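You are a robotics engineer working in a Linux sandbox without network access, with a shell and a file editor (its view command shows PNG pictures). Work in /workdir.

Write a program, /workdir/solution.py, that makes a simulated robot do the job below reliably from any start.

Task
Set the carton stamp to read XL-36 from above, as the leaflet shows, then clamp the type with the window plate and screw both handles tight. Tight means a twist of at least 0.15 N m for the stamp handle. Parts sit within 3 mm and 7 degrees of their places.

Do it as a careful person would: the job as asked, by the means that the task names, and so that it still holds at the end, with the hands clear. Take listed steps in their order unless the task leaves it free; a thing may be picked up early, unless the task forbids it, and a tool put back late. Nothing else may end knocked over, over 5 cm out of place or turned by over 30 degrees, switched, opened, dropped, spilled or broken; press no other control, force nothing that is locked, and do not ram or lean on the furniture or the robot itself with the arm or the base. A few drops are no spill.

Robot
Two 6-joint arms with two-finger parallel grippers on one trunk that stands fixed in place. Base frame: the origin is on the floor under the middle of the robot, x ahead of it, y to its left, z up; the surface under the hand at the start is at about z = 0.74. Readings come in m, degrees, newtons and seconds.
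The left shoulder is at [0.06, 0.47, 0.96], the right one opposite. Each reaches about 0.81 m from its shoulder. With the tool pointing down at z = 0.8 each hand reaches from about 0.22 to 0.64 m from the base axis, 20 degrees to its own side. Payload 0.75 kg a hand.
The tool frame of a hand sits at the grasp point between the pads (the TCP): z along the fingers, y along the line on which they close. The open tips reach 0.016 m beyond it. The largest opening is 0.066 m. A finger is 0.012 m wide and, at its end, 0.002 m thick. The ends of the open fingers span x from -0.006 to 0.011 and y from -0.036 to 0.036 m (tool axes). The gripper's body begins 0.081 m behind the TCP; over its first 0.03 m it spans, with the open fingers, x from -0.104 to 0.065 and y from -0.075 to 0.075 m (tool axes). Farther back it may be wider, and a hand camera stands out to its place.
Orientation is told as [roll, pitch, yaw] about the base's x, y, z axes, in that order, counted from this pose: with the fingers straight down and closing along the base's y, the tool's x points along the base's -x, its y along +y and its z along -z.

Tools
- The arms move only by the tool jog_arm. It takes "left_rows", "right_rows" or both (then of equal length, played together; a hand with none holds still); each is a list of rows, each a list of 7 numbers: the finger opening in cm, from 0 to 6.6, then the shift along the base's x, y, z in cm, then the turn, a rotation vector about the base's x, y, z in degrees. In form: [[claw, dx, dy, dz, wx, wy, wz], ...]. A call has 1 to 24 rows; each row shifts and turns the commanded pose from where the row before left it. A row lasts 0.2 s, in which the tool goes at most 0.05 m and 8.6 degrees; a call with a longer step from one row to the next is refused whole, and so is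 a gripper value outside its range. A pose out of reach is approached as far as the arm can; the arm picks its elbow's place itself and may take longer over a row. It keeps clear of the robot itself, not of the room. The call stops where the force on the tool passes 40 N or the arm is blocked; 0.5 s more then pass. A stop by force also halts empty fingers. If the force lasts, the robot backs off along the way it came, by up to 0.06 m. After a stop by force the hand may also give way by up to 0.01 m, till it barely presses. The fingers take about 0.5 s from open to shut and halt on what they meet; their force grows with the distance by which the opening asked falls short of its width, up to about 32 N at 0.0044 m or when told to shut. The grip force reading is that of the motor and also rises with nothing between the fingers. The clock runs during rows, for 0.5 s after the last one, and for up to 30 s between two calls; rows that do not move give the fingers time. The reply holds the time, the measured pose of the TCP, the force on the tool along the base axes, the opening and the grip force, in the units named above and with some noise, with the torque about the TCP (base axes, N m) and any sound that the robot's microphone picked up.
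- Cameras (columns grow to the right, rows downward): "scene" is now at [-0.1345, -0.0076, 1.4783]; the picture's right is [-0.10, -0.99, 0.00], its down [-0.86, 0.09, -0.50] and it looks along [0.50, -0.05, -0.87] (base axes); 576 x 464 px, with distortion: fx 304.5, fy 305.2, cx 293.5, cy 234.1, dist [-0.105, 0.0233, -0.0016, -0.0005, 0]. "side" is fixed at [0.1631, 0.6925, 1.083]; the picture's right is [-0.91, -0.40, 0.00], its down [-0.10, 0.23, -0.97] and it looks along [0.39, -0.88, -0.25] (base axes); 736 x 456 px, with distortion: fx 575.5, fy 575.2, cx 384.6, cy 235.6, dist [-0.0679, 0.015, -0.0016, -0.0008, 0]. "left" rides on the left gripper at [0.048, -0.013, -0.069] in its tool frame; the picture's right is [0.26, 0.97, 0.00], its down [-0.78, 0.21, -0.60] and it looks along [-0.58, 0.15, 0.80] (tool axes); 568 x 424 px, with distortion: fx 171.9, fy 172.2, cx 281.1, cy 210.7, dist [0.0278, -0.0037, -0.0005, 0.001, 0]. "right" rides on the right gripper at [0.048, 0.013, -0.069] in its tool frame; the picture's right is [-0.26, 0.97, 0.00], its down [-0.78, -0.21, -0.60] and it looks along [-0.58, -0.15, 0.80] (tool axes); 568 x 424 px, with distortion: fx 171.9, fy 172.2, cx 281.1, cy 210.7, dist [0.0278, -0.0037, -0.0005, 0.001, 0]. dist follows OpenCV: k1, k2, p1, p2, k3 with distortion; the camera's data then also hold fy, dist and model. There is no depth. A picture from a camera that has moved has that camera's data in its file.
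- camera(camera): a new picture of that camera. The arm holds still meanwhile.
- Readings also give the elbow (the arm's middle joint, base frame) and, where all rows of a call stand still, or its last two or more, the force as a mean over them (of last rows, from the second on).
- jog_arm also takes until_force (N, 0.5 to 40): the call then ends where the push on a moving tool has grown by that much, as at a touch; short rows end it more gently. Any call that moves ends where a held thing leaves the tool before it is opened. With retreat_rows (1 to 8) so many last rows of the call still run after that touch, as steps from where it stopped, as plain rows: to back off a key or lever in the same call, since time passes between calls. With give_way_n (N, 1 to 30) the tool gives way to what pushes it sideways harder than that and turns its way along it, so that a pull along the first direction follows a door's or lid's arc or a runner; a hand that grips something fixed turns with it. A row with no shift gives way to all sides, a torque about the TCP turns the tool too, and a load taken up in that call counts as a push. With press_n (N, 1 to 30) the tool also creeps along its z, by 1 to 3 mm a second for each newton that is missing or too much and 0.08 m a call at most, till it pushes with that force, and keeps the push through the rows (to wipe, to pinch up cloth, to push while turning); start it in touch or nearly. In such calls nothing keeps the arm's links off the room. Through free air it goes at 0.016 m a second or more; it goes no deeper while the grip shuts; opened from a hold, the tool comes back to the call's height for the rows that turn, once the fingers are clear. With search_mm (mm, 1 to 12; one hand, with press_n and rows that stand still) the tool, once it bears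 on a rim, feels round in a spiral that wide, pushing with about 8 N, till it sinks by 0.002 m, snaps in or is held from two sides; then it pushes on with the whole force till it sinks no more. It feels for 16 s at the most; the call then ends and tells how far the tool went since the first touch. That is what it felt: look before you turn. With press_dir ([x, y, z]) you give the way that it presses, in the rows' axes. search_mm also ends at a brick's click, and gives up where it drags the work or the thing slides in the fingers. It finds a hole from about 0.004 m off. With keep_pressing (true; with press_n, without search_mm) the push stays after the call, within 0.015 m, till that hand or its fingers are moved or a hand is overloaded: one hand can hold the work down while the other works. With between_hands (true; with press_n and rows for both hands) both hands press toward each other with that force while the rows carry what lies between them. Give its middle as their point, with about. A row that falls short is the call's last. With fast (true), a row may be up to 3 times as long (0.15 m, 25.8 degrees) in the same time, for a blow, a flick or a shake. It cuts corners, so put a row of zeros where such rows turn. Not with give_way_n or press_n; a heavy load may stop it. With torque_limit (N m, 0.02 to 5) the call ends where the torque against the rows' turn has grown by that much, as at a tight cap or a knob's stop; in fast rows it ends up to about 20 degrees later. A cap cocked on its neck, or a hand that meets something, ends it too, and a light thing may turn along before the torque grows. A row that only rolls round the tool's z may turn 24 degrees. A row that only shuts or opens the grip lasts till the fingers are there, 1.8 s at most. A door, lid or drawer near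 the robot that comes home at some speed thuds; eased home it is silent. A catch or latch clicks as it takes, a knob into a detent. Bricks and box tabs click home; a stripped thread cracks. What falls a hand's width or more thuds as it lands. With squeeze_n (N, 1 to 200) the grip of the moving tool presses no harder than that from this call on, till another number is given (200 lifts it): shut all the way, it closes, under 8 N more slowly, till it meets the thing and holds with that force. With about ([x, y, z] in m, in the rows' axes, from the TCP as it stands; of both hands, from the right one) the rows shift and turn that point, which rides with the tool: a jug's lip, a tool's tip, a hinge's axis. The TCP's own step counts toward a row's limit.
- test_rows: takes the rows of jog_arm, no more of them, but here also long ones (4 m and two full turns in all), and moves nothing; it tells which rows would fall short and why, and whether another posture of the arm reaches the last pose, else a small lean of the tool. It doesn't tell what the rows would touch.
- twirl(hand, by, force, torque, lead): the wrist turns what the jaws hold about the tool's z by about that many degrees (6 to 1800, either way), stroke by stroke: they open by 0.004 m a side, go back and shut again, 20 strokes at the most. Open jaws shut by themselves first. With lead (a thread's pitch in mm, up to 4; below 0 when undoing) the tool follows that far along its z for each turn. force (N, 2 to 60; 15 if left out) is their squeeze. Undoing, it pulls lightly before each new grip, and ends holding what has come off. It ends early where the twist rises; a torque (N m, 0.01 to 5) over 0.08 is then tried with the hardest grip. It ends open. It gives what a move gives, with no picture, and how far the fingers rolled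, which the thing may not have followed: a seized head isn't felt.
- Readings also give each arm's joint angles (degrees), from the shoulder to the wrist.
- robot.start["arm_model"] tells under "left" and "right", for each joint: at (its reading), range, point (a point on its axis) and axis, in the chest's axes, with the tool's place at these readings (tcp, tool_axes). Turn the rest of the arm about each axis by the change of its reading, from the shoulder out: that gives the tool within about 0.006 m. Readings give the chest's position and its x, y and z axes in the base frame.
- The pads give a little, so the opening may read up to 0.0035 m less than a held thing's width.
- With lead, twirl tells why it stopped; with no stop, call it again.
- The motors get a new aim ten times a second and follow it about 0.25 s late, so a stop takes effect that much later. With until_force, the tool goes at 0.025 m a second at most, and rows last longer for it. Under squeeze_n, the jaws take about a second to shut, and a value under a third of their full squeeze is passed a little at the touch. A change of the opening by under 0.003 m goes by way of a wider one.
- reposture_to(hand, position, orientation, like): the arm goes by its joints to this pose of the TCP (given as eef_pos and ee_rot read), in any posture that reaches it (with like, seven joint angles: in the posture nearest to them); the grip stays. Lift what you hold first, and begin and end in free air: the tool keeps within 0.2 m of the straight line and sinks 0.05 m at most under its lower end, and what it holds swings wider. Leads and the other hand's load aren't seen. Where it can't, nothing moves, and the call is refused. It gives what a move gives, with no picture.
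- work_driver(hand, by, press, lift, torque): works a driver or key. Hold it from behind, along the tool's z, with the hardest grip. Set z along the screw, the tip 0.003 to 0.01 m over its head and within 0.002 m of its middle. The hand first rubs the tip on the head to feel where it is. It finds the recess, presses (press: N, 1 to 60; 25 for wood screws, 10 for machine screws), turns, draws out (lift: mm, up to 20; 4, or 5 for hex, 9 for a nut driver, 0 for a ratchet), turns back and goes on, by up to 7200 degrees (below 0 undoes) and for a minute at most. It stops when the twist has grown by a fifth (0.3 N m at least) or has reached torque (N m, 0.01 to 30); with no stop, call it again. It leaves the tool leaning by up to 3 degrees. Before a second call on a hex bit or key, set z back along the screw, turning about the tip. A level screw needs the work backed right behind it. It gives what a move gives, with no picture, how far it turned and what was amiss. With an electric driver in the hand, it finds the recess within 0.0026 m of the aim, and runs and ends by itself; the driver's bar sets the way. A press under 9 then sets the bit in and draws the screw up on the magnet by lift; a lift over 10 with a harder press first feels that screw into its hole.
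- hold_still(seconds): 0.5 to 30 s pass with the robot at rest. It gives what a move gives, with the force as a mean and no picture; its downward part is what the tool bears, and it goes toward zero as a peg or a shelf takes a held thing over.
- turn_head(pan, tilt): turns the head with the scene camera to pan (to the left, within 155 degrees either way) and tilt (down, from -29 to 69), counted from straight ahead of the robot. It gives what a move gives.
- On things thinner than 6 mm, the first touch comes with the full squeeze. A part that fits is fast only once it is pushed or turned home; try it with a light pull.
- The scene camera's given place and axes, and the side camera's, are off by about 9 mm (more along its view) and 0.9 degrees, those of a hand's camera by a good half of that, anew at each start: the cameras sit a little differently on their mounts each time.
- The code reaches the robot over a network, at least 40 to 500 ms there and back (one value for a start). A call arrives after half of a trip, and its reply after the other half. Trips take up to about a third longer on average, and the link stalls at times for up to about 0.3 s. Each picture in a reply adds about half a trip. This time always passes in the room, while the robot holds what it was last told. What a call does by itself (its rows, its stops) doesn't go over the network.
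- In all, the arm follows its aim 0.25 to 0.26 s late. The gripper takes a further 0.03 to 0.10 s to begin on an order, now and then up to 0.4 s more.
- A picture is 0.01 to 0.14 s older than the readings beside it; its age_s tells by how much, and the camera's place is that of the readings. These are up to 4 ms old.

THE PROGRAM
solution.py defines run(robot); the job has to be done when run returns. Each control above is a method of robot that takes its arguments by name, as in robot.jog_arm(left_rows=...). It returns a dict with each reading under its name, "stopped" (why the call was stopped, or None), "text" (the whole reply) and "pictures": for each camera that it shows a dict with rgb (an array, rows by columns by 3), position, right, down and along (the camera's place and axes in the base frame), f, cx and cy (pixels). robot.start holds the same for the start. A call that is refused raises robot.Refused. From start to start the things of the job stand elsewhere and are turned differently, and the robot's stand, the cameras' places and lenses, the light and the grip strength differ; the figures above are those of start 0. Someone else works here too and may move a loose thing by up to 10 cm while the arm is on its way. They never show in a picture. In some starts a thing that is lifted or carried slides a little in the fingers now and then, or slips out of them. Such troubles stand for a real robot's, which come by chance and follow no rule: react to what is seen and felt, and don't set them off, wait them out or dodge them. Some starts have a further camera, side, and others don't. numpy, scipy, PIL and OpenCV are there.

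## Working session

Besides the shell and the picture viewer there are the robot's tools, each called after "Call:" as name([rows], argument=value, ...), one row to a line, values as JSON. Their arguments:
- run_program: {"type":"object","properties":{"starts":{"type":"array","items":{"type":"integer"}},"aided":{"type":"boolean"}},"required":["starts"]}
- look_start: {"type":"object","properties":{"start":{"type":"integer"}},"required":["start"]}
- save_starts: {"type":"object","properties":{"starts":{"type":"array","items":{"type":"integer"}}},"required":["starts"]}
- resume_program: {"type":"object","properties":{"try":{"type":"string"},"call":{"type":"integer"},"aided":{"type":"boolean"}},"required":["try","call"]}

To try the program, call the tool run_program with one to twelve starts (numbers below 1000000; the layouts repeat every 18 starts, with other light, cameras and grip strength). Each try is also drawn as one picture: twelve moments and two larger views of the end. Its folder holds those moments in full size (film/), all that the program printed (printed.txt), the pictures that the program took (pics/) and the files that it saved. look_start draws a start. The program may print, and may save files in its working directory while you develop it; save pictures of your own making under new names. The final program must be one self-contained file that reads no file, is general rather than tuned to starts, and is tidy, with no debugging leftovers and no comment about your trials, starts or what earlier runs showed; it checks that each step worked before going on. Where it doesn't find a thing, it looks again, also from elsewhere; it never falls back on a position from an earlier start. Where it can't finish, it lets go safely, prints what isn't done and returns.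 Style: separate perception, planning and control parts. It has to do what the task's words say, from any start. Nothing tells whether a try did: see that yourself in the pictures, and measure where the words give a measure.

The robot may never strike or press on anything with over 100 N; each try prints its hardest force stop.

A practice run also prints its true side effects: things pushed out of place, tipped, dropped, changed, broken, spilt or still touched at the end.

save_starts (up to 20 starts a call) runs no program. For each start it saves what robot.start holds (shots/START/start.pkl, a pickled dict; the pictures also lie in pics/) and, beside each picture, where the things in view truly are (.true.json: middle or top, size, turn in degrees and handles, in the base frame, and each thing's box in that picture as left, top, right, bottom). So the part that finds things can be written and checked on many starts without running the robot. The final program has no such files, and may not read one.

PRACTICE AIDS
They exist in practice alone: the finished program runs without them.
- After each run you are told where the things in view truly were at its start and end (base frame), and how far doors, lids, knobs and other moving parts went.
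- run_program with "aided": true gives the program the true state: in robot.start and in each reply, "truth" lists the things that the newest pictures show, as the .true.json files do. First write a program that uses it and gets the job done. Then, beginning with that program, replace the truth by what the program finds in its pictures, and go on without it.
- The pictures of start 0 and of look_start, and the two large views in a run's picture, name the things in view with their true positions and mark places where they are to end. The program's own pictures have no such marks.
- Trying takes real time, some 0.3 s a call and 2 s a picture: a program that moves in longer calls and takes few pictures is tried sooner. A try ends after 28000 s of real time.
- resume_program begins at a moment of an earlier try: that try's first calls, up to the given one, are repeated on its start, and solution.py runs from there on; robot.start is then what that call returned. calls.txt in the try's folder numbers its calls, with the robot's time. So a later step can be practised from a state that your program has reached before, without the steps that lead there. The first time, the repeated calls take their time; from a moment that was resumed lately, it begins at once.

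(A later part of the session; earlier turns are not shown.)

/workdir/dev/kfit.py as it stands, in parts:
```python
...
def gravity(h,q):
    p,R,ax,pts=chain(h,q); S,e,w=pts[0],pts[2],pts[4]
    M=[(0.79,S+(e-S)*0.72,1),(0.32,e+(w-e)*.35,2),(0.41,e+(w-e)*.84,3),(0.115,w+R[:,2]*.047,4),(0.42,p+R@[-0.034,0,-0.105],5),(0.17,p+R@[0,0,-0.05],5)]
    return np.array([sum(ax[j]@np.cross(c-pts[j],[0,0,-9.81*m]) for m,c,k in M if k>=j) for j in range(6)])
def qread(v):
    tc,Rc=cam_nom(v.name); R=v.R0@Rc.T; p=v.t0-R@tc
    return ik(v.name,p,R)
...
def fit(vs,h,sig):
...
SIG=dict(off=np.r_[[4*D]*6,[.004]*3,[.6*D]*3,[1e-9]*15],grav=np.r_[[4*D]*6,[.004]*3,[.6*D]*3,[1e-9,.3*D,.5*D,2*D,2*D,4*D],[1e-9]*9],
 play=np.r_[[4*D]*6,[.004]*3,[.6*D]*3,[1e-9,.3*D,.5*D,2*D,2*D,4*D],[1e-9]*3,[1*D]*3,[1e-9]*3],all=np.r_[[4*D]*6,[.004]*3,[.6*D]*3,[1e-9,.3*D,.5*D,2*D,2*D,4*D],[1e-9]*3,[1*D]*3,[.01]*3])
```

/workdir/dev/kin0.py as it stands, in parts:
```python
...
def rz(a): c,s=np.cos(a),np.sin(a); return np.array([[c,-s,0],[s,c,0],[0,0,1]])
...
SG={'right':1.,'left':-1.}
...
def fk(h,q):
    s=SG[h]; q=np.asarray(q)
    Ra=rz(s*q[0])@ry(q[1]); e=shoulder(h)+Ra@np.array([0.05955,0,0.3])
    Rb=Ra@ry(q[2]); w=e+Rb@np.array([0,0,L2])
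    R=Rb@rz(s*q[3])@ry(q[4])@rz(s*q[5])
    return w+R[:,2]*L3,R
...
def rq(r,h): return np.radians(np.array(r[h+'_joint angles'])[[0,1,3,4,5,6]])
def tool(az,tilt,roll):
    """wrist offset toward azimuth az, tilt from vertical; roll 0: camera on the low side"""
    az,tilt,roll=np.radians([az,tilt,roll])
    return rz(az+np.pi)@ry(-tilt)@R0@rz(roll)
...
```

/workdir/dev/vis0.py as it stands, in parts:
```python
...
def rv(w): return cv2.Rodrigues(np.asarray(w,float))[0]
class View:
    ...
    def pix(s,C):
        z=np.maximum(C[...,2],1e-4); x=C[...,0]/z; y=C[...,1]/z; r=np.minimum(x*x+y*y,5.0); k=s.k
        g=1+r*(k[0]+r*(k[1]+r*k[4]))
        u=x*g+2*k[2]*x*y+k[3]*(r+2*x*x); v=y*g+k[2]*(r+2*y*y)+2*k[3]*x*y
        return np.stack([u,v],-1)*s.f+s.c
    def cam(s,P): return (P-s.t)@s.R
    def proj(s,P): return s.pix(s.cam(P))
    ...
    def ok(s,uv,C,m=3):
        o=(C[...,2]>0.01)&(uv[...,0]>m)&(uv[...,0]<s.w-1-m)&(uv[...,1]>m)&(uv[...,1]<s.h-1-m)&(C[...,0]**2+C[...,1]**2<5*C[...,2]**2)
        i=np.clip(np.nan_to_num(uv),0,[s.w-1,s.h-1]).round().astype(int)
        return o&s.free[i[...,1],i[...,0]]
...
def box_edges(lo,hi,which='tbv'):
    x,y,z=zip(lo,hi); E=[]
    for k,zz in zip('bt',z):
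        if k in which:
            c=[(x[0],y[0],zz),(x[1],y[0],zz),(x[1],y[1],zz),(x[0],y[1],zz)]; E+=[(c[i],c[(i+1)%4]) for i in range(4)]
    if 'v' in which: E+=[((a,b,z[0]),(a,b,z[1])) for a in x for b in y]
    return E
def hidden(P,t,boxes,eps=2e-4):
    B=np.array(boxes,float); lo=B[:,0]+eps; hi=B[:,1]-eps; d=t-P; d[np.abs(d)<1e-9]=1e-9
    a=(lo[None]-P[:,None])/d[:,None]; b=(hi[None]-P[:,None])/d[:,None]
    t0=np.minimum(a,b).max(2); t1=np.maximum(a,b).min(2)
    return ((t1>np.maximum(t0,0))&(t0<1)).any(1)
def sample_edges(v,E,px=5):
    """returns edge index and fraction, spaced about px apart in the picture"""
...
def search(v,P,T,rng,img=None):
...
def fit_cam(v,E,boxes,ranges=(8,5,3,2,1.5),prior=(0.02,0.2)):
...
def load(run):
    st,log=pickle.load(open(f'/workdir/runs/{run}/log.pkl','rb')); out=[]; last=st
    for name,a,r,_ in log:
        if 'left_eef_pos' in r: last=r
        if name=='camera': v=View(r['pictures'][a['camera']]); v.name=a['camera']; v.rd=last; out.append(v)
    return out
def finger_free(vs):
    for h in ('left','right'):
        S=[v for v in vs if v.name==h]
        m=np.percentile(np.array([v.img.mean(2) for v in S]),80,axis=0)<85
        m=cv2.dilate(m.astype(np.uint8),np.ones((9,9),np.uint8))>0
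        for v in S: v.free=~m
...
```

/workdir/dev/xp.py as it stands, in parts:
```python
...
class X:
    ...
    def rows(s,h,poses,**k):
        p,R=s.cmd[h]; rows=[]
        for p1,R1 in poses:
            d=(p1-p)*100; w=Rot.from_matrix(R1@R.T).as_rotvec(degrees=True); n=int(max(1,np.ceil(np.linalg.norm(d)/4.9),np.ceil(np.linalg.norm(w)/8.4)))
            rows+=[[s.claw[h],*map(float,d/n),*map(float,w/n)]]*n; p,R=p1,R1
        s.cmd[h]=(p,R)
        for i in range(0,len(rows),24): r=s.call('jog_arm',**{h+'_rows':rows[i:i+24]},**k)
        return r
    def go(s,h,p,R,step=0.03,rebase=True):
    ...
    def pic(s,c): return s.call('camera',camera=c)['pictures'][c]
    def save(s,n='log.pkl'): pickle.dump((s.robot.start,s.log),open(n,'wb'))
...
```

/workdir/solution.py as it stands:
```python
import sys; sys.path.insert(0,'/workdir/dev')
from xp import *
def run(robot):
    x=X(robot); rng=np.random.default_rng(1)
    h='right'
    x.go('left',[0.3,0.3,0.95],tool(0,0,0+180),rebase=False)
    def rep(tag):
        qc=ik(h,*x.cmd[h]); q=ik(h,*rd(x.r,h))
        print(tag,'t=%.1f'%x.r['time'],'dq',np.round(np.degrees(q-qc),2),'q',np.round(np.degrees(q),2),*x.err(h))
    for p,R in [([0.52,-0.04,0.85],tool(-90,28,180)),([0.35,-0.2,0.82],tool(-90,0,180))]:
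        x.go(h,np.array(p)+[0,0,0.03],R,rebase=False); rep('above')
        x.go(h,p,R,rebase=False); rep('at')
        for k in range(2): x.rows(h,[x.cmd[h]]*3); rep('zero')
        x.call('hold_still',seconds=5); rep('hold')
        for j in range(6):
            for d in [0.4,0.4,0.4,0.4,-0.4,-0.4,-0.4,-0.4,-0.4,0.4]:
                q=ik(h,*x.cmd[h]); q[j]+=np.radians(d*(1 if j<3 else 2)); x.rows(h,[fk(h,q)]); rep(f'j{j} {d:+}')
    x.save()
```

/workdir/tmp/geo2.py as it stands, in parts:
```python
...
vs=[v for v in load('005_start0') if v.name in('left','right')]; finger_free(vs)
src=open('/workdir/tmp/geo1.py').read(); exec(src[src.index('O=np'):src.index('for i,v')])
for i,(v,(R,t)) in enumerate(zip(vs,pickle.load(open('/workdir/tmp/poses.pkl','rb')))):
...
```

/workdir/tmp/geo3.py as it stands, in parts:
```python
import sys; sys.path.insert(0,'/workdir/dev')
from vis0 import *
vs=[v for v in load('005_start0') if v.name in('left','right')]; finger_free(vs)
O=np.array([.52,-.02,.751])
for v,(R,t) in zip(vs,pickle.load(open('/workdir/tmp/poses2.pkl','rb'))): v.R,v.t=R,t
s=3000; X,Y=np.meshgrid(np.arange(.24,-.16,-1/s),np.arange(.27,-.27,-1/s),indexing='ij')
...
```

View /workdir/tmp/a.png

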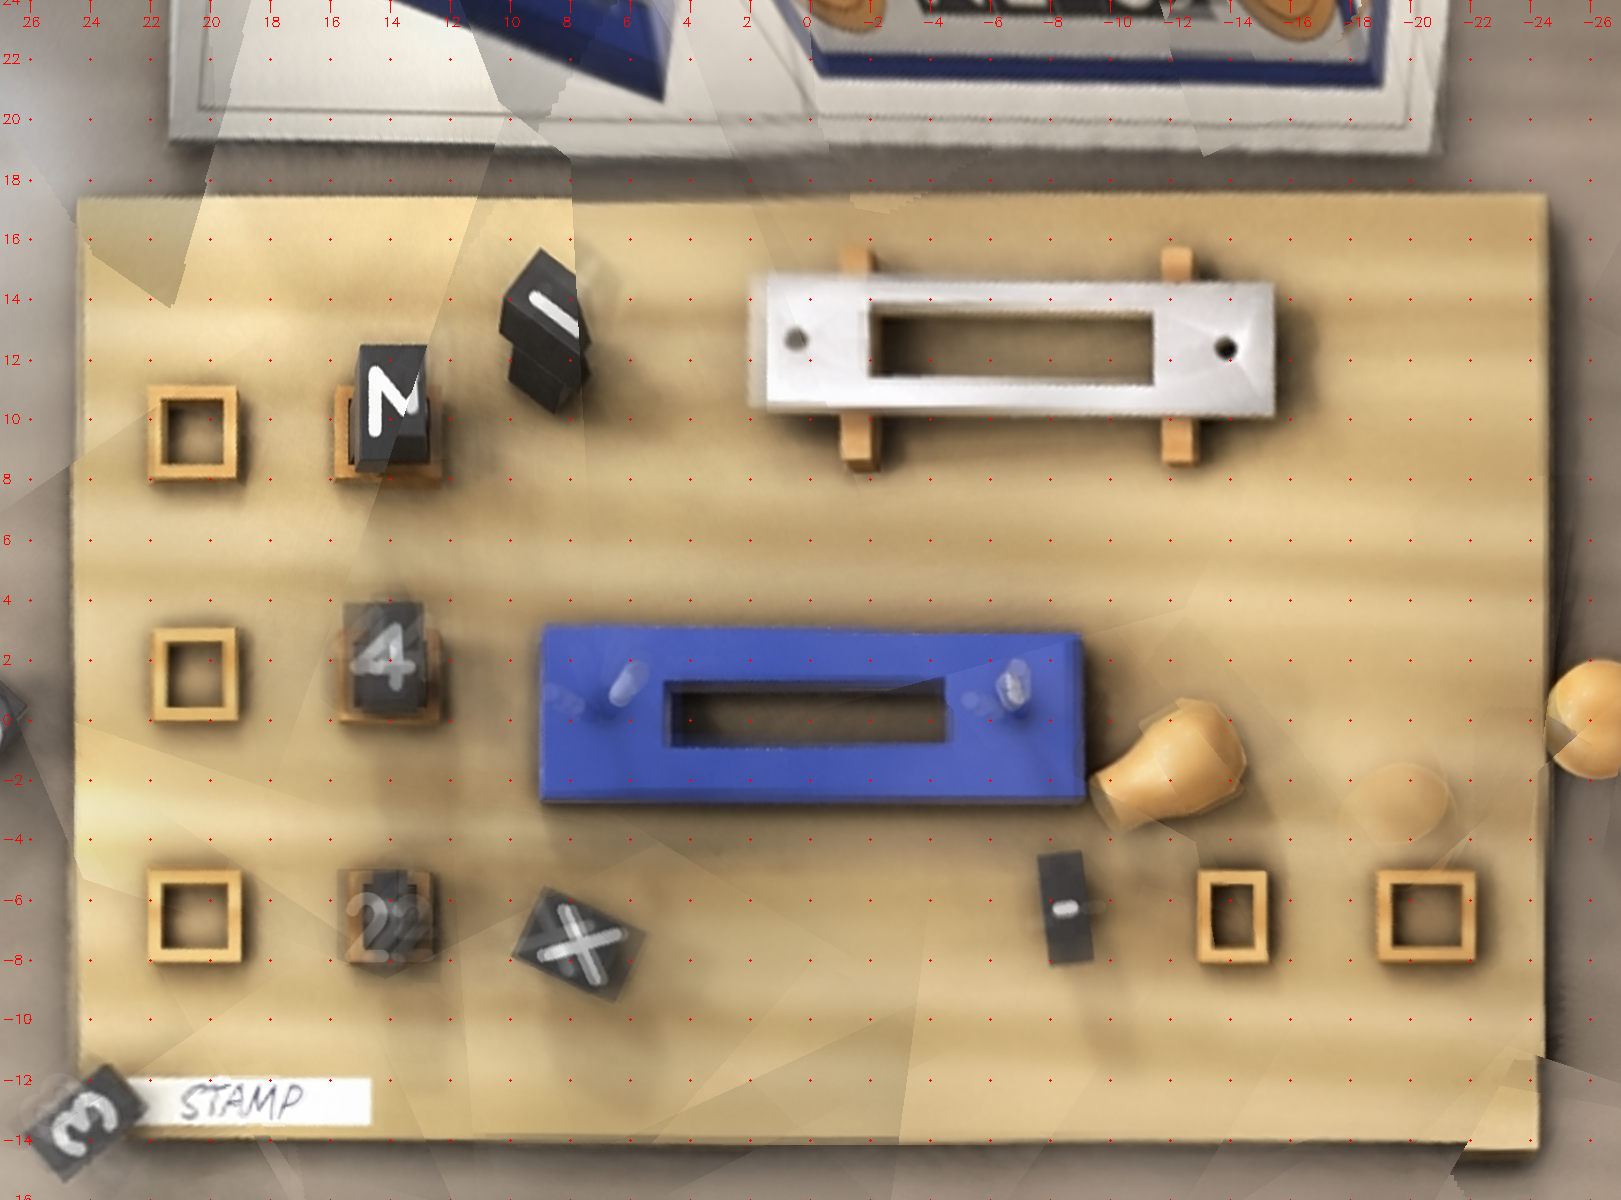

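```bash
cd /workdir; cat > tmp/geo4.py <<'EOF'
import sys; sys.path.insert(0,'/workdir/dev')
from vis0 import *
from kin0 import rz
np.set_printoptions(precision=2,suppress=True,linewidth=160)
vs=[v for v in load('005_start0') if v.name in('left','right')]; finger_free(vs)
O=np.array([.52,-.02,.751])
for v,(R,t) in zip(vs,pickle.load(open('/workdir/tmp/poses2.pkl','rb'))): v.R,v.t=R,t
p=dict(bx0=-140,bx1=180,by=245,fx=27,fy=90,fh=17,sx=10.5,sy=47,so=15.3,si=11.3,sh=6,swo=5,swi=1,sxa=-65,sxb=15,sxc=95,sya=140,syb=205,
 rx0=85,rx1=155,ry=53,rw=5,rh=10,lx0=-135,lx1=-120,ly0=147,ly1=235,px=120,py=-70,phx=21,phy=85,pz=15,wx=11.5,wy=46,tl=16,th=32,tb=18,tsl=10,tsw=0)
T=dict(X=(446,59,155,22,0),L=(637,67,-38,18,0),D=(459,-103,97,13,0),T3=(389,217,41,19,0),T6=(519,259,48,20,-11),T2=(455,120,-90,17,0),T4=(535,120,-90,24,0),M=(615,120,-90,25,0))
for k,(x,y,a,w,z) in T.items(): p.update({k+'x':x-520,k+'y':y+20,k+'a':a,k+'w':w})
p['tz']=-11
for i,w in enumerate((20,18,19,13,22)): p[f'sw{i}']=w
names=list(p); x0=np.array([p[k] for k in names],float)
def model(x):
    g=type('G',(),dict(zip(names,x))); E=[];B=[]
    def box(lo,hi,wh='tbv',solid=True):
        E.extend(box_edges(lo,hi,wh))
        if solid: B.append((lo,hi))
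    box((g.bx0,-g.by,g.tz),(g.bx1,g.by,0),'t')
    def ring(cx,cy,ox,oy,ix,iy,z0,z1,wh):
        box((cx-ox,cy-oy,z0),(cx+ox,cy+oy,z1),wh,False); box((cx-ix,cy-iy,z0),(cx+ix,cy+iy,z1),'t',False)
        B.extend([((cx-ox,cy-oy,z0),(cx-ix,cy+oy,z1)),((cx+ix,cy-oy,z0),(cx+ox,cy+oy,z1)),((cx-ox,cy+iy,z0),(cx+ox,cy+oy,z1)),((cx-ox,cy-oy,z0),(cx+ox,cy-iy,z1))])
    ring(0,0,g.fx,g.fy,g.sx,g.sy,0,g.fh,'tv')
    for cx,cy,w in ((g.sxa,g.syb,g.sw0),(g.sxb,g.syb,g.sw1),(g.sxc,g.syb,g.sw2),(g.sxa,-g.sya,g.sw3),(g.sxa,-g.syb,g.sw4)): ring(cx,cy,g.so,w/2+g.so-10,g.si,w/2+g.si-10,0,g.sh,'t')
    for s in(-1,1): box((g.rx0,g.py+s*g.ry-g.rw,0),(g.rx1,g.py+s*g.ry+g.rw,g.rh),'t')
    box((g.lx0,g.ly0,0),(g.lx1,g.ly1,0),'t',False)
    ring(g.px,g.py,g.phx,g.phy,g.wx,g.wy,g.rh,g.pz,'t')
    G=[(np.eye(3),np.zeros(3),np.array(B)/1e3+O)]; E=[np.array(E,float)]
    for k in T:
        c=np.array([getattr(g,k+'x'),getattr(g,k+'y'),g.tz if T[k][4] else 0]); R=rz(np.radians(getattr(g,k+'a'))); w=getattr(g,k+'w')/2
        b=[((-w,-g.tl,g.tb),(w,g.tl,g.th)),((-w+g.tsw,-g.tsl,2),(w-g.tsw,g.tsl,g.tb+1))]
        E.append(np.array(box_edges(*b[0])+box_edges((-w+g.tsw,-g.tsl,7),(w-g.tsw,g.tsl,g.tb),'v'))@R.T+c); G.append((R,c/1e3+O,np.array(b)/1e3))
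    return np.concatenate(E)/1e3+O,G
x=x0.copy(); fix=[names.index(k) for k in('bx0','bx1','by')]
for it,rng in enumerate((4,3,2,2,1.5,1.5,1.5)):
    E,G=model(x); dE=[(model(x+e*.01)[0]-E)/.01 for e in np.eye(len(x))]; dE=np.array(dE)
    H=np.eye(len(x))/9; H[fix,fix]=1e6; b=-H@(x-x0); keep=[]; allr=[]
    for v in vs:
        I,F=sample_edges(v,E,3); P=E[I,0]+(E[I,1]-E[I,0])*F[:,None]; Tn=E[I,1]-E[I,0]; Tn/=np.linalg.norm(Tn,axis=1)[:,None]
        C=v.cam(P); k=v.ok(v.pix(C),C)
        for R,c,bx in G: k&=~hidden((P-c)@R,(v.t-c)@R,bx)
        I,F,P,Tn,C=I[k],F[k],P[k],Tn[k],C[k]; q,n,w=search(v,P,Tn,rng); r=((v.pix(C)-q)*n).sum(1)
        g=np.stack([((v.pix(C+e*1e-5)-v.pix(C))*n).sum(1)/1e-5 for e in np.eye(3)],1)@v.R.T
        Jc=np.c_[-g,-np.cross(P-v.t,g)]; dP=dE[:,I,0]*(1-F)[None,:,None]+dE[:,I,1]*F[None,:,None]; Jx=(dP*g[None]).sum(2).T
        W=w/(1+(r/(0.3*rng))**2)**2; Hc=Jc.T@(Jc*W[:,None])+np.diag([1e5]*3+[1e4]*3); Hx=Jc.T@(Jx*W[:,None]); bc=-Jc.T@(W*r); Hi=np.linalg.inv(Hc)
        H+=Jx.T@(Jx*W[:,None])-Hx.T@Hi@Hx; b+=-Jx.T@(W*r)-Hx.T@Hi@bc; keep.append((Hi,Hx,bc)); allr.append(r[w>.5])
    d=np.linalg.solve(H,b); x+=d
    for v,(Hi,Hx,bc) in zip(vs,keep): e=Hi@(bc-Hx@d); v.t=v.t+e[:3]; v.R=rv(e[3:])@v.R
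    print(it,np.median(abs(np.concatenate(allr))))
sd=np.sqrt(np.diag(np.linalg.inv(H)))*.3
print(', '.join(f'{k}={a:.2f}({s:.2f})' for k,a,s in zip(names,x,sd)))
pickle.dump([(v.R,v.t) for v in vs],open('/workdir/tmp/poses3.pkl','wb')); pickle.dump(dict(zip(names,x)),open('/workdir/tmp/geo.pkl','wb'))
EOF
time python3 tmp/geo4.py
```

```text
0 0.27867653219930244
1 0.1690267771421437
2 0.13107709586166305
3 0.11245371401209461
4 0.10674582049104667
5 0.10401395707809949
6 0.10308913886430883
bx0=-140.00(0.00), bx1=180.00(0.00), by=245.00(0.00), fx=26.85(0.01), fy=89.91(0.01), fh=17.99(0.02), sx=10.44(0.01), sy=47.15(0.02), so=15.11(0.01), si=10.84(0.01), sh=8.31(0.01), swo=5.00(0.90), swi=1.00(0.90), sxa=-65.19(0.01), sxb=14.85(0.02), sxc=94.90(0.02), sya=140.23(0.02), syb=205.11(0.01), rx0=84.99(0.04), rx1=154.92(0.09), ry=53.00(0.02), rw=4.95(0.02), rh=10.04(0.03), lx0=-135.44(0.02), lx1=-119.07(0.02), ly0=144.98(0.04), ly1=236.26(0.30), px=119.93(0.02), py=-69.98(0.02), phx=21.09(0.01), phy=85.12(0.02), pz=15.11(0.02), wx=11.68(0.02), wy=47.03(0.03), tl=15.82(0.01), th=31.84(0.01), tb=18.09(0.02), tsl=9.87(0.02), tsw=-0.04(0.02), Xx=-74.22(0.01), Xy=78.94(0.02), Xa=155.13(0.05), Xw=21.83(0.02), Lx=116.87(0.02), Ly=87.09(0.02), La=-37.71(0.08), Lw=17.75(0.03), Dx=-61.19(0.02), Dy=-83.19(0.02), Da=96.72(0.07), Dw=12.44(0.03), T3x=-131.20(0.02), T3y=237.04(0.03), T3a=41.30(0.09), T3w=18.67(0.04), T6x=-1.03(0.02), T6y=279.18(0.03), T6a=47.77(0.09), T6w=19.94(0.04), T2x=-65.14(0.02), T2y=140.05(0.02), T2a=-90.03(0.06), T2w=16.57(0.02), T4x=14.82(0.02), T4y=140.06(0.02), T4a=-90.03(0.06), T4w=23.10(0.02), Mx=94.86(0.02), My=140.12(0.02), Ma=-90.01(0.06), Mw=24.71(0.03), tz=-11.00(0.04), sw0=20.52(0.02), sw1=18.00(0.02), sw2=18.97(0.03), sw3=13.02(0.02), sw4=22.05(0.02)
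real	0m10.503s
user	0m20.193s
sys	0m0.188s
```

```bash
cd /workdir
cat > tmp/geo5.py <<'EOF'
import sys; sys.path.insert(0,'/workdir/dev')
from vis0 import *
vs=[v for v in load('005_start0') if v.name in('left','right')]; finger_free(vs)
O=np.array([.52,-.02,.751])
for v,(R,t) in zip(vs,pickle.load(open('/workdir/tmp/poses3.pkl','rb'))): v.R,v.t=R,t
def vert(c,zr,wr,n,s=8000,sel=None):
    c=np.array(c); L=[]
    for i,v in enumerate(vs):
        if sel and i not in sel: continue
        m=c+[0,0,(zr[0]+zr[1])/2]; C=v.cam(m); d=v.t-m
        if v.ok(v.pix(C),C,15): L.append((np.hypot(d[0],d[1])/(d@d)*np.linalg.norm(C)/C[2],i))
    out=[]
    for _,i in sorted(L)[::-1][:n]:
        v=vs[i]; d=v.t-c; u=np.array([-d[1],d[0],0]); u/=np.linalg.norm(u)
        Z,U=np.meshgrid(np.arange(zr[1],zr[0],-1/s),np.arange(-wr,wr,1/s),indexing='ij'); P=c+U[...,None]*u+Z[...,None]*[0,0,1]
        im=cv2.remap(v.rgb,v.proj(P).astype(np.float32),None,cv2.INTER_CUBIC)[...,::-1].copy()
        for z in np.arange(0,.06,.005):
            for uu in np.arange(-.02,.021,.005): cv2.circle(im,(int((uu+wr)*s),int((zr[1]-z)*s)),1,(0,0,255),-1)
        cv2.putText(im,f'{i} el{np.degrees(np.arctan2(d[2]-.03,np.hypot(d[0],d[1]))):.0f}',(2,14),0,.45,(0,255,0),1); out.append(im)
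    return np.hstack(out)
a=np.hstack([vert(O+[0,.07,0],(.012,.055),.01,5),vert(O+[0,-.07,0],(.012,.055),.01,5)])
b=vert([.525,-.284,.74],(-.005,.058),.025,4)
def flat(c,hx,hy,n,s=8000):
    L=[]
    for i,v in enumerate(vs):
        C=v.cam(c); d=v.t-c
        if v.ok(v.pix(C),C,15): L.append((d[2]/(d@d)*np.linalg.norm(C)/C[2],i))
    X,Y=np.meshgrid(np.arange(hx,-hx,-1/s),np.arange(hy,-hy,-1/s),indexing='ij'); out=[]
    for _,i in sorted(L)[::-1][:n]:
        im=cv2.remap(vs[i].rgb,vs[i].proj(np.stack([X,Y,0*X],-1)+c).astype(np.float32),None,cv2.INTER_CUBIC)[...,::-1].copy()
        for z in np.arange(-.01,.011,.005):
            for uu in np.arange(-.01,.011,.005): cv2.circle(im,(int((uu+hy)*s),int((hx-z)*s)),1,(0,0,255),-1)
        out.append(im)
    return np.hstack(out)
c=np.hstack([flat(O+[.12,0,.015],.01,.01,5),flat(O+[.12,-.14,.015],.01,.01,5)])
W=min(a.shape[1],b.shape[1],c.shape[1]); cv2.imwrite('/workdir/tmp/a.png',np.vstack([a[:,:W],b[:,:W],c[:,:W]]))
EOF
python3 tmp/geo5.py
```

```text
(no output)
```

View /workdir/tmp/a.png

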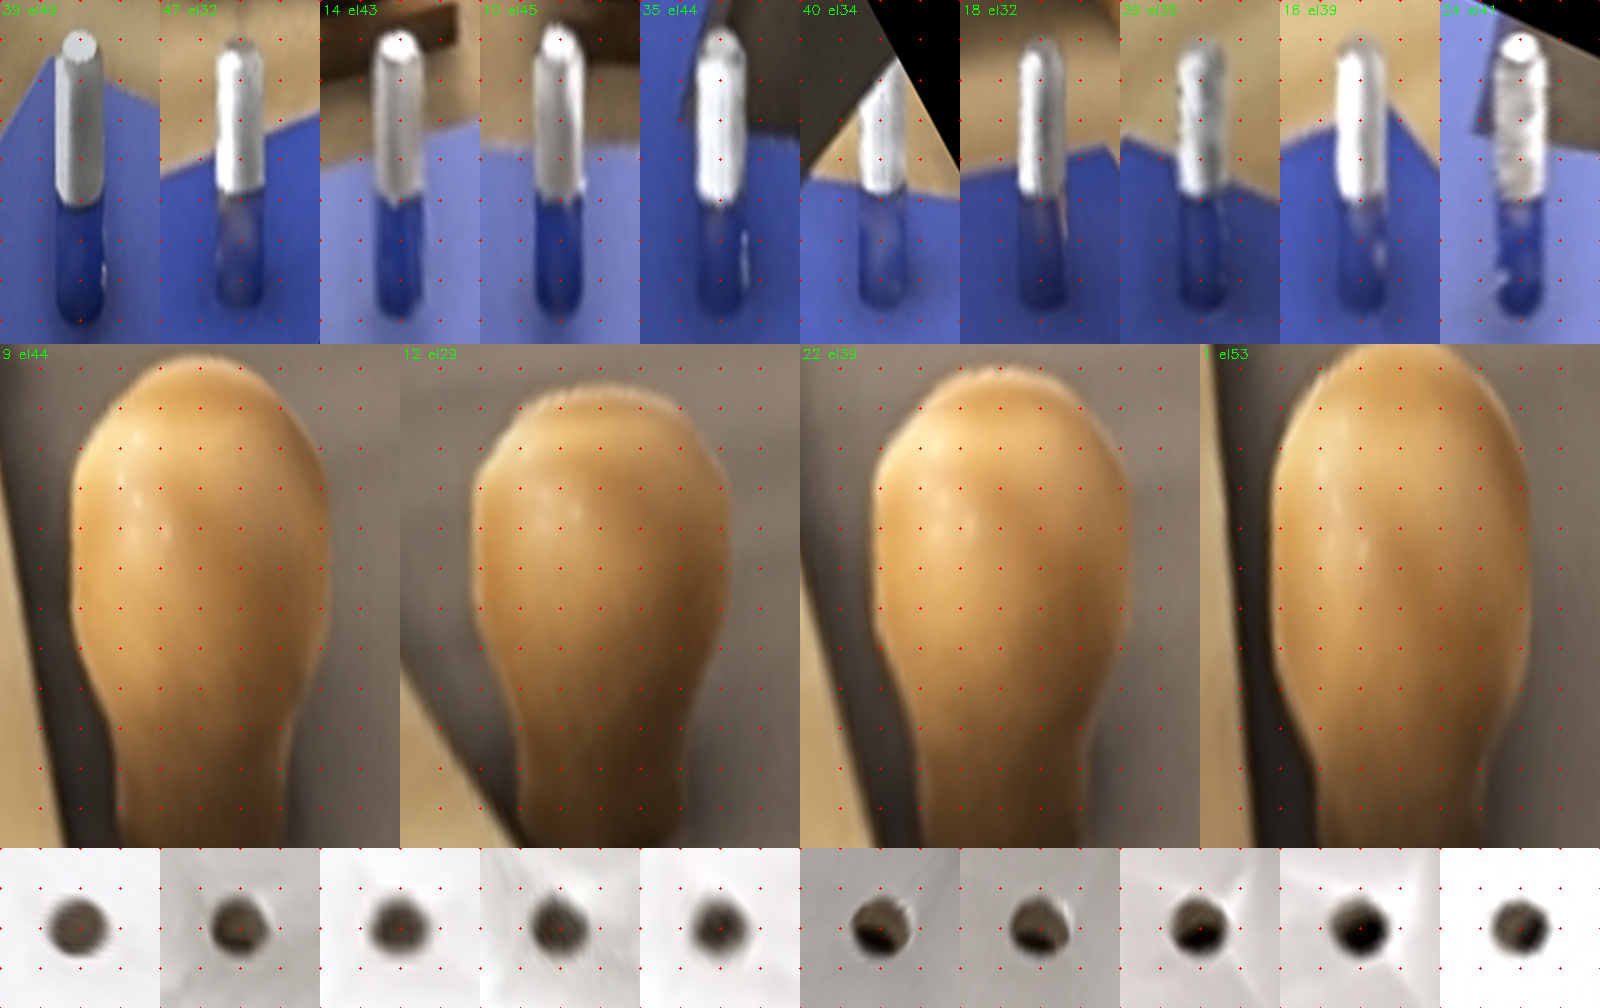

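```bash
cd /workdir; cat > solution.py <<'EOF'
import sys; sys.path.insert(0,'/workdir/dev')
from xp import *
def run(robot):
    x=X(robot)
    x.go('right',[0.25,-0.4,1.0],tool(0,0,180),rebase=False)
    h='left'
    x.go(h,[0.3,0.33,1.0],tool(0,0,180),rebase=False); x.pic('side')
    for az in (-155,-65,25,115):
        x.go(h,[0.32,0.33,0.91],tool(az,0,0),rebase=False); x.pic('side'); x.pic('left')
    x.go(h,[0.32,0.33,0.91],tool(25,0,0),rebase=False)
    x.claw[h]=0; x.rows(h,[x.cmd[h]]*4); x.pic('side')
    x.go(h,[0.32,0.33,0.91],tool(-65,0,0),rebase=False); x.pic('side')
    for h in ('left','right'):
        x.go(h,[0.42,-0.14*SG[h],0.84],tool(-90*SG[h],25,180),rebase=False)
        for c in (6.6,5.4,4.2,3.0,1.8,0.6,0):
            x.claw[h]=c; x.rows(h,[x.cmd[h]]*4); x.pic(h); print(h,c,x.r[h+'_width'],x.r[h+'_finger_force'])
        x.claw[h]=6.6
        x.go(h,[0.3,-0.33*SG[h],0.95],tool(-90*SG[h],0,180),rebase=False)
    x.save()
EOF
```

```text
(no output)
```

Call:
run_program(starts=[0], aided=true)

```text
start 0: the program ran to its end; ended at 73 s after 54 calls; force stops 0; side effects: none; picture: runs/007_start0/film.png
truly, at the start (base frame, m): letter x type middle [0.446, 0.059, 0.767], turned 155.0 degrees; letter l type middle [0.637, 0.067, 0.767], turned -38.0 degrees; dash type middle [0.459, -0.103, 0.767], turned 97.0 degrees; figure three type middle [0.389, 0.217, 0.767], turned 41.0 degrees; figure six type middle [0.519, 0.259, 0.756], turned 48.0 degrees; window plate middle [0.64, -0.09, 0.763], turned -90.0 degrees; stamp handle middle [0.525, -0.284, 0.764], turned -86.0 degrees; stamp handle middle [0.493, -0.22, 0.775], turned 104.0 degrees; figure two type middle [0.455, 0.12, 0.767], turned -90.0 degrees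; figure four type middle [0.535, 0.12, 0.767], turned -90.0 degrees; stamp frame middle [0.52, -0.02, 0.775], turned -90.0 degrees; letter m type middle [0.615, 0.12, 0.767], turned -90.0 degrees; stamp board middle [0.54, -0.02, 0.75], turned -90.0 degrees
truly, at the end (base frame, m): letter x type middle [0.446, 0.059, 0.767], turned 155.0 degrees; letter l type middle [0.637, 0.067, 0.767], turned -38.0 degrees; dash type middle [0.459, -0.103, 0.767], turned 97.0 degrees; figure three type middle [0.389, 0.217, 0.767], turned 41.0 degrees; figure six type middle [0.519, 0.259, 0.756], turned 48.0 degrees; window plate middle [0.64, -0.09, 0.763], turned -90.0 degrees; stamp handle middle [0.525, -0.284, 0.764], turned -86.0 degrees; stamp handle middle [0.493, -0.22, 0.775], turned 104.0 degrees; figure two type middle [0.455, 0.12, 0.767], turned -90.0 degrees; figure four type middle [0.535, 0.12, 0.767], turned -90.0 degrees; letter m type middle [0.615, 0.12, 0.767], turned -90.0 degrees; stamp frame middle [0.52, -0.02, 0.775], turned -90.0 degrees; stamp board middle [0.54, -0.02, 0.75], turned -90.0 degrees
left 6.6 0.066 0.1
left 5.4 0.0539 0.0
left 4.2 0.0418 0.0
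left 3.0 0.0301 0.1
left 1.8 0.018 0.1
left 0.6 0.0059 0.0
left 0 0.0 24.9
right 6.6 0.066 0.0
right 5.4 0.0539 0.0
right 4.2 0.0418 0.0
right 3.0 0.0301 0.1
right 1.8 0.018 0.0
right 0.6 0.0059 0.1
right 0 0.0 25.3
```

```bash
cd /workdir; cat > tmp/geo6.py <<'EOF'
import sys; sys.path.insert(0,'/workdir/dev')
from vis0 import *
from kfit import *
np.set_printoptions(precision=2,suppress=True,linewidth=160)
vs=[v for v in load('005_start0') if v.name in('left','right')]
for i,(v,(R,t)) in enumerate(zip(vs,pickle.load(open('/workdir/tmp/poses3.pkl','rb')))):
    v.R,v.t=R,t; v.q=qread(v); v.g=gravity(v.name,v.q); v.good=True
K={}
for h in SG:
    x,e=fit(vs,h,SIG['all']); K[h]=x
    print(h,'rms',np.sqrt((e**2).mean(0)),'med',np.median(abs(e),0)); print('   off',x[:6]/D,'cam',x[6:9]*1e3,x[9:12]/D,'k',x[12:18]/D,'play',x[18:24]/D,x[24:]*1e3)
pickle.dump(K,open('/workdir/tmp/K0.pkl','wb'))
src=open('/workdir/tmp/geo1.py').read(); exec(src[src.index('O=np'):src.index('for i,v')]); E,B=model(.018)
ws=[v for v in load('007_start0') if v.name=='side']
f=fit_cam(ws[0],E,B,(16,10,7,5,3,2,1.5)); print(f['good'].mean(),ws[0].t-ws[0].t0)
s=2500; out=[]
for v in ws[1:]:
    v.R,v.t=ws[0].R,ws[0].t; h='left'; q=rq(v.rd,h); g=gravity(h,q); x=K[h]
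    p,R=fk(h,q+x[:6]+x[12:18]*g+x[18:24]*np.tanh(g/0.02)); p=p+x[24:27]
    d=R.T@(v.t-p); k=0 if abs(d[1])>abs(d[0]) else 1
    Z,U=np.meshgrid(np.arange(-.15,.035,1/s),np.arange(-.115,.095,1/s),indexing='ij'); P=p+U[...,None]*R[:,k]+Z[...,None]*R[:,2]
    im=cv2.remap(v.rgb,v.proj(P).astype(np.float32),None,cv2.INTER_CUBIC)[...,::-1].copy(); im=(255*(im/255.)**.6).astype(np.uint8)
    for z in np.arange(-.15,.035,.01):
        for uu in np.arange(-.11,.095,.01): cv2.circle(im,(int((uu+.115)*s),int((z+.15)*s)),2 if abs(z)<1e-6 or abs(uu)<1e-6 else 1,(0,0,255),-1)
    cv2.putText(im,'xy'[k]+str(np.round(d,2)),(2,14),0,.5,(0,255,0),1); out.append(im)
cv2.imwrite('/workdir/tmp/a.png',np.vstack([np.hstack(out[:3]),np.hstack(out[3:6])]))
EOF
python3 tmp/geo6.py
```

```text
right rms [0.24 0.27 0.26 0.04 0.06 0.04] med [0.18 0.18 0.16 0.03 0.04 0.03]
   off [-0.38 -0.15 -0.09  1.05 -1.29  5.43] cam [-0.75 -1.92 -0.89] [-0.57 -0.09  0.13] k [ 0.    0.02 -0.06 -0.31 -0.14  0.57] play [ 0.    0.   -0.    0.01 -0.12  0.  ] [-6.4  -0.72 -1.47]
left rms [0.38 0.51 0.73 0.11 0.13 0.11] med [0.25 0.24 0.55 0.09 0.08 0.06]
   off [ 0.7   0.2   0.01 -3.1   2.66 -0.27] cam [-4.46  4.3   5.28] [ 0.11  0.43 -0.05] k [-0.    0.02 -0.1  -0.02 -0.3   0.72] play [-0.    0.    0.   -0.02 -0.04 -0.05] [ 6.5  -2.81 -2.37]
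0.8840579710144928 [-0. -0.  0.]
```

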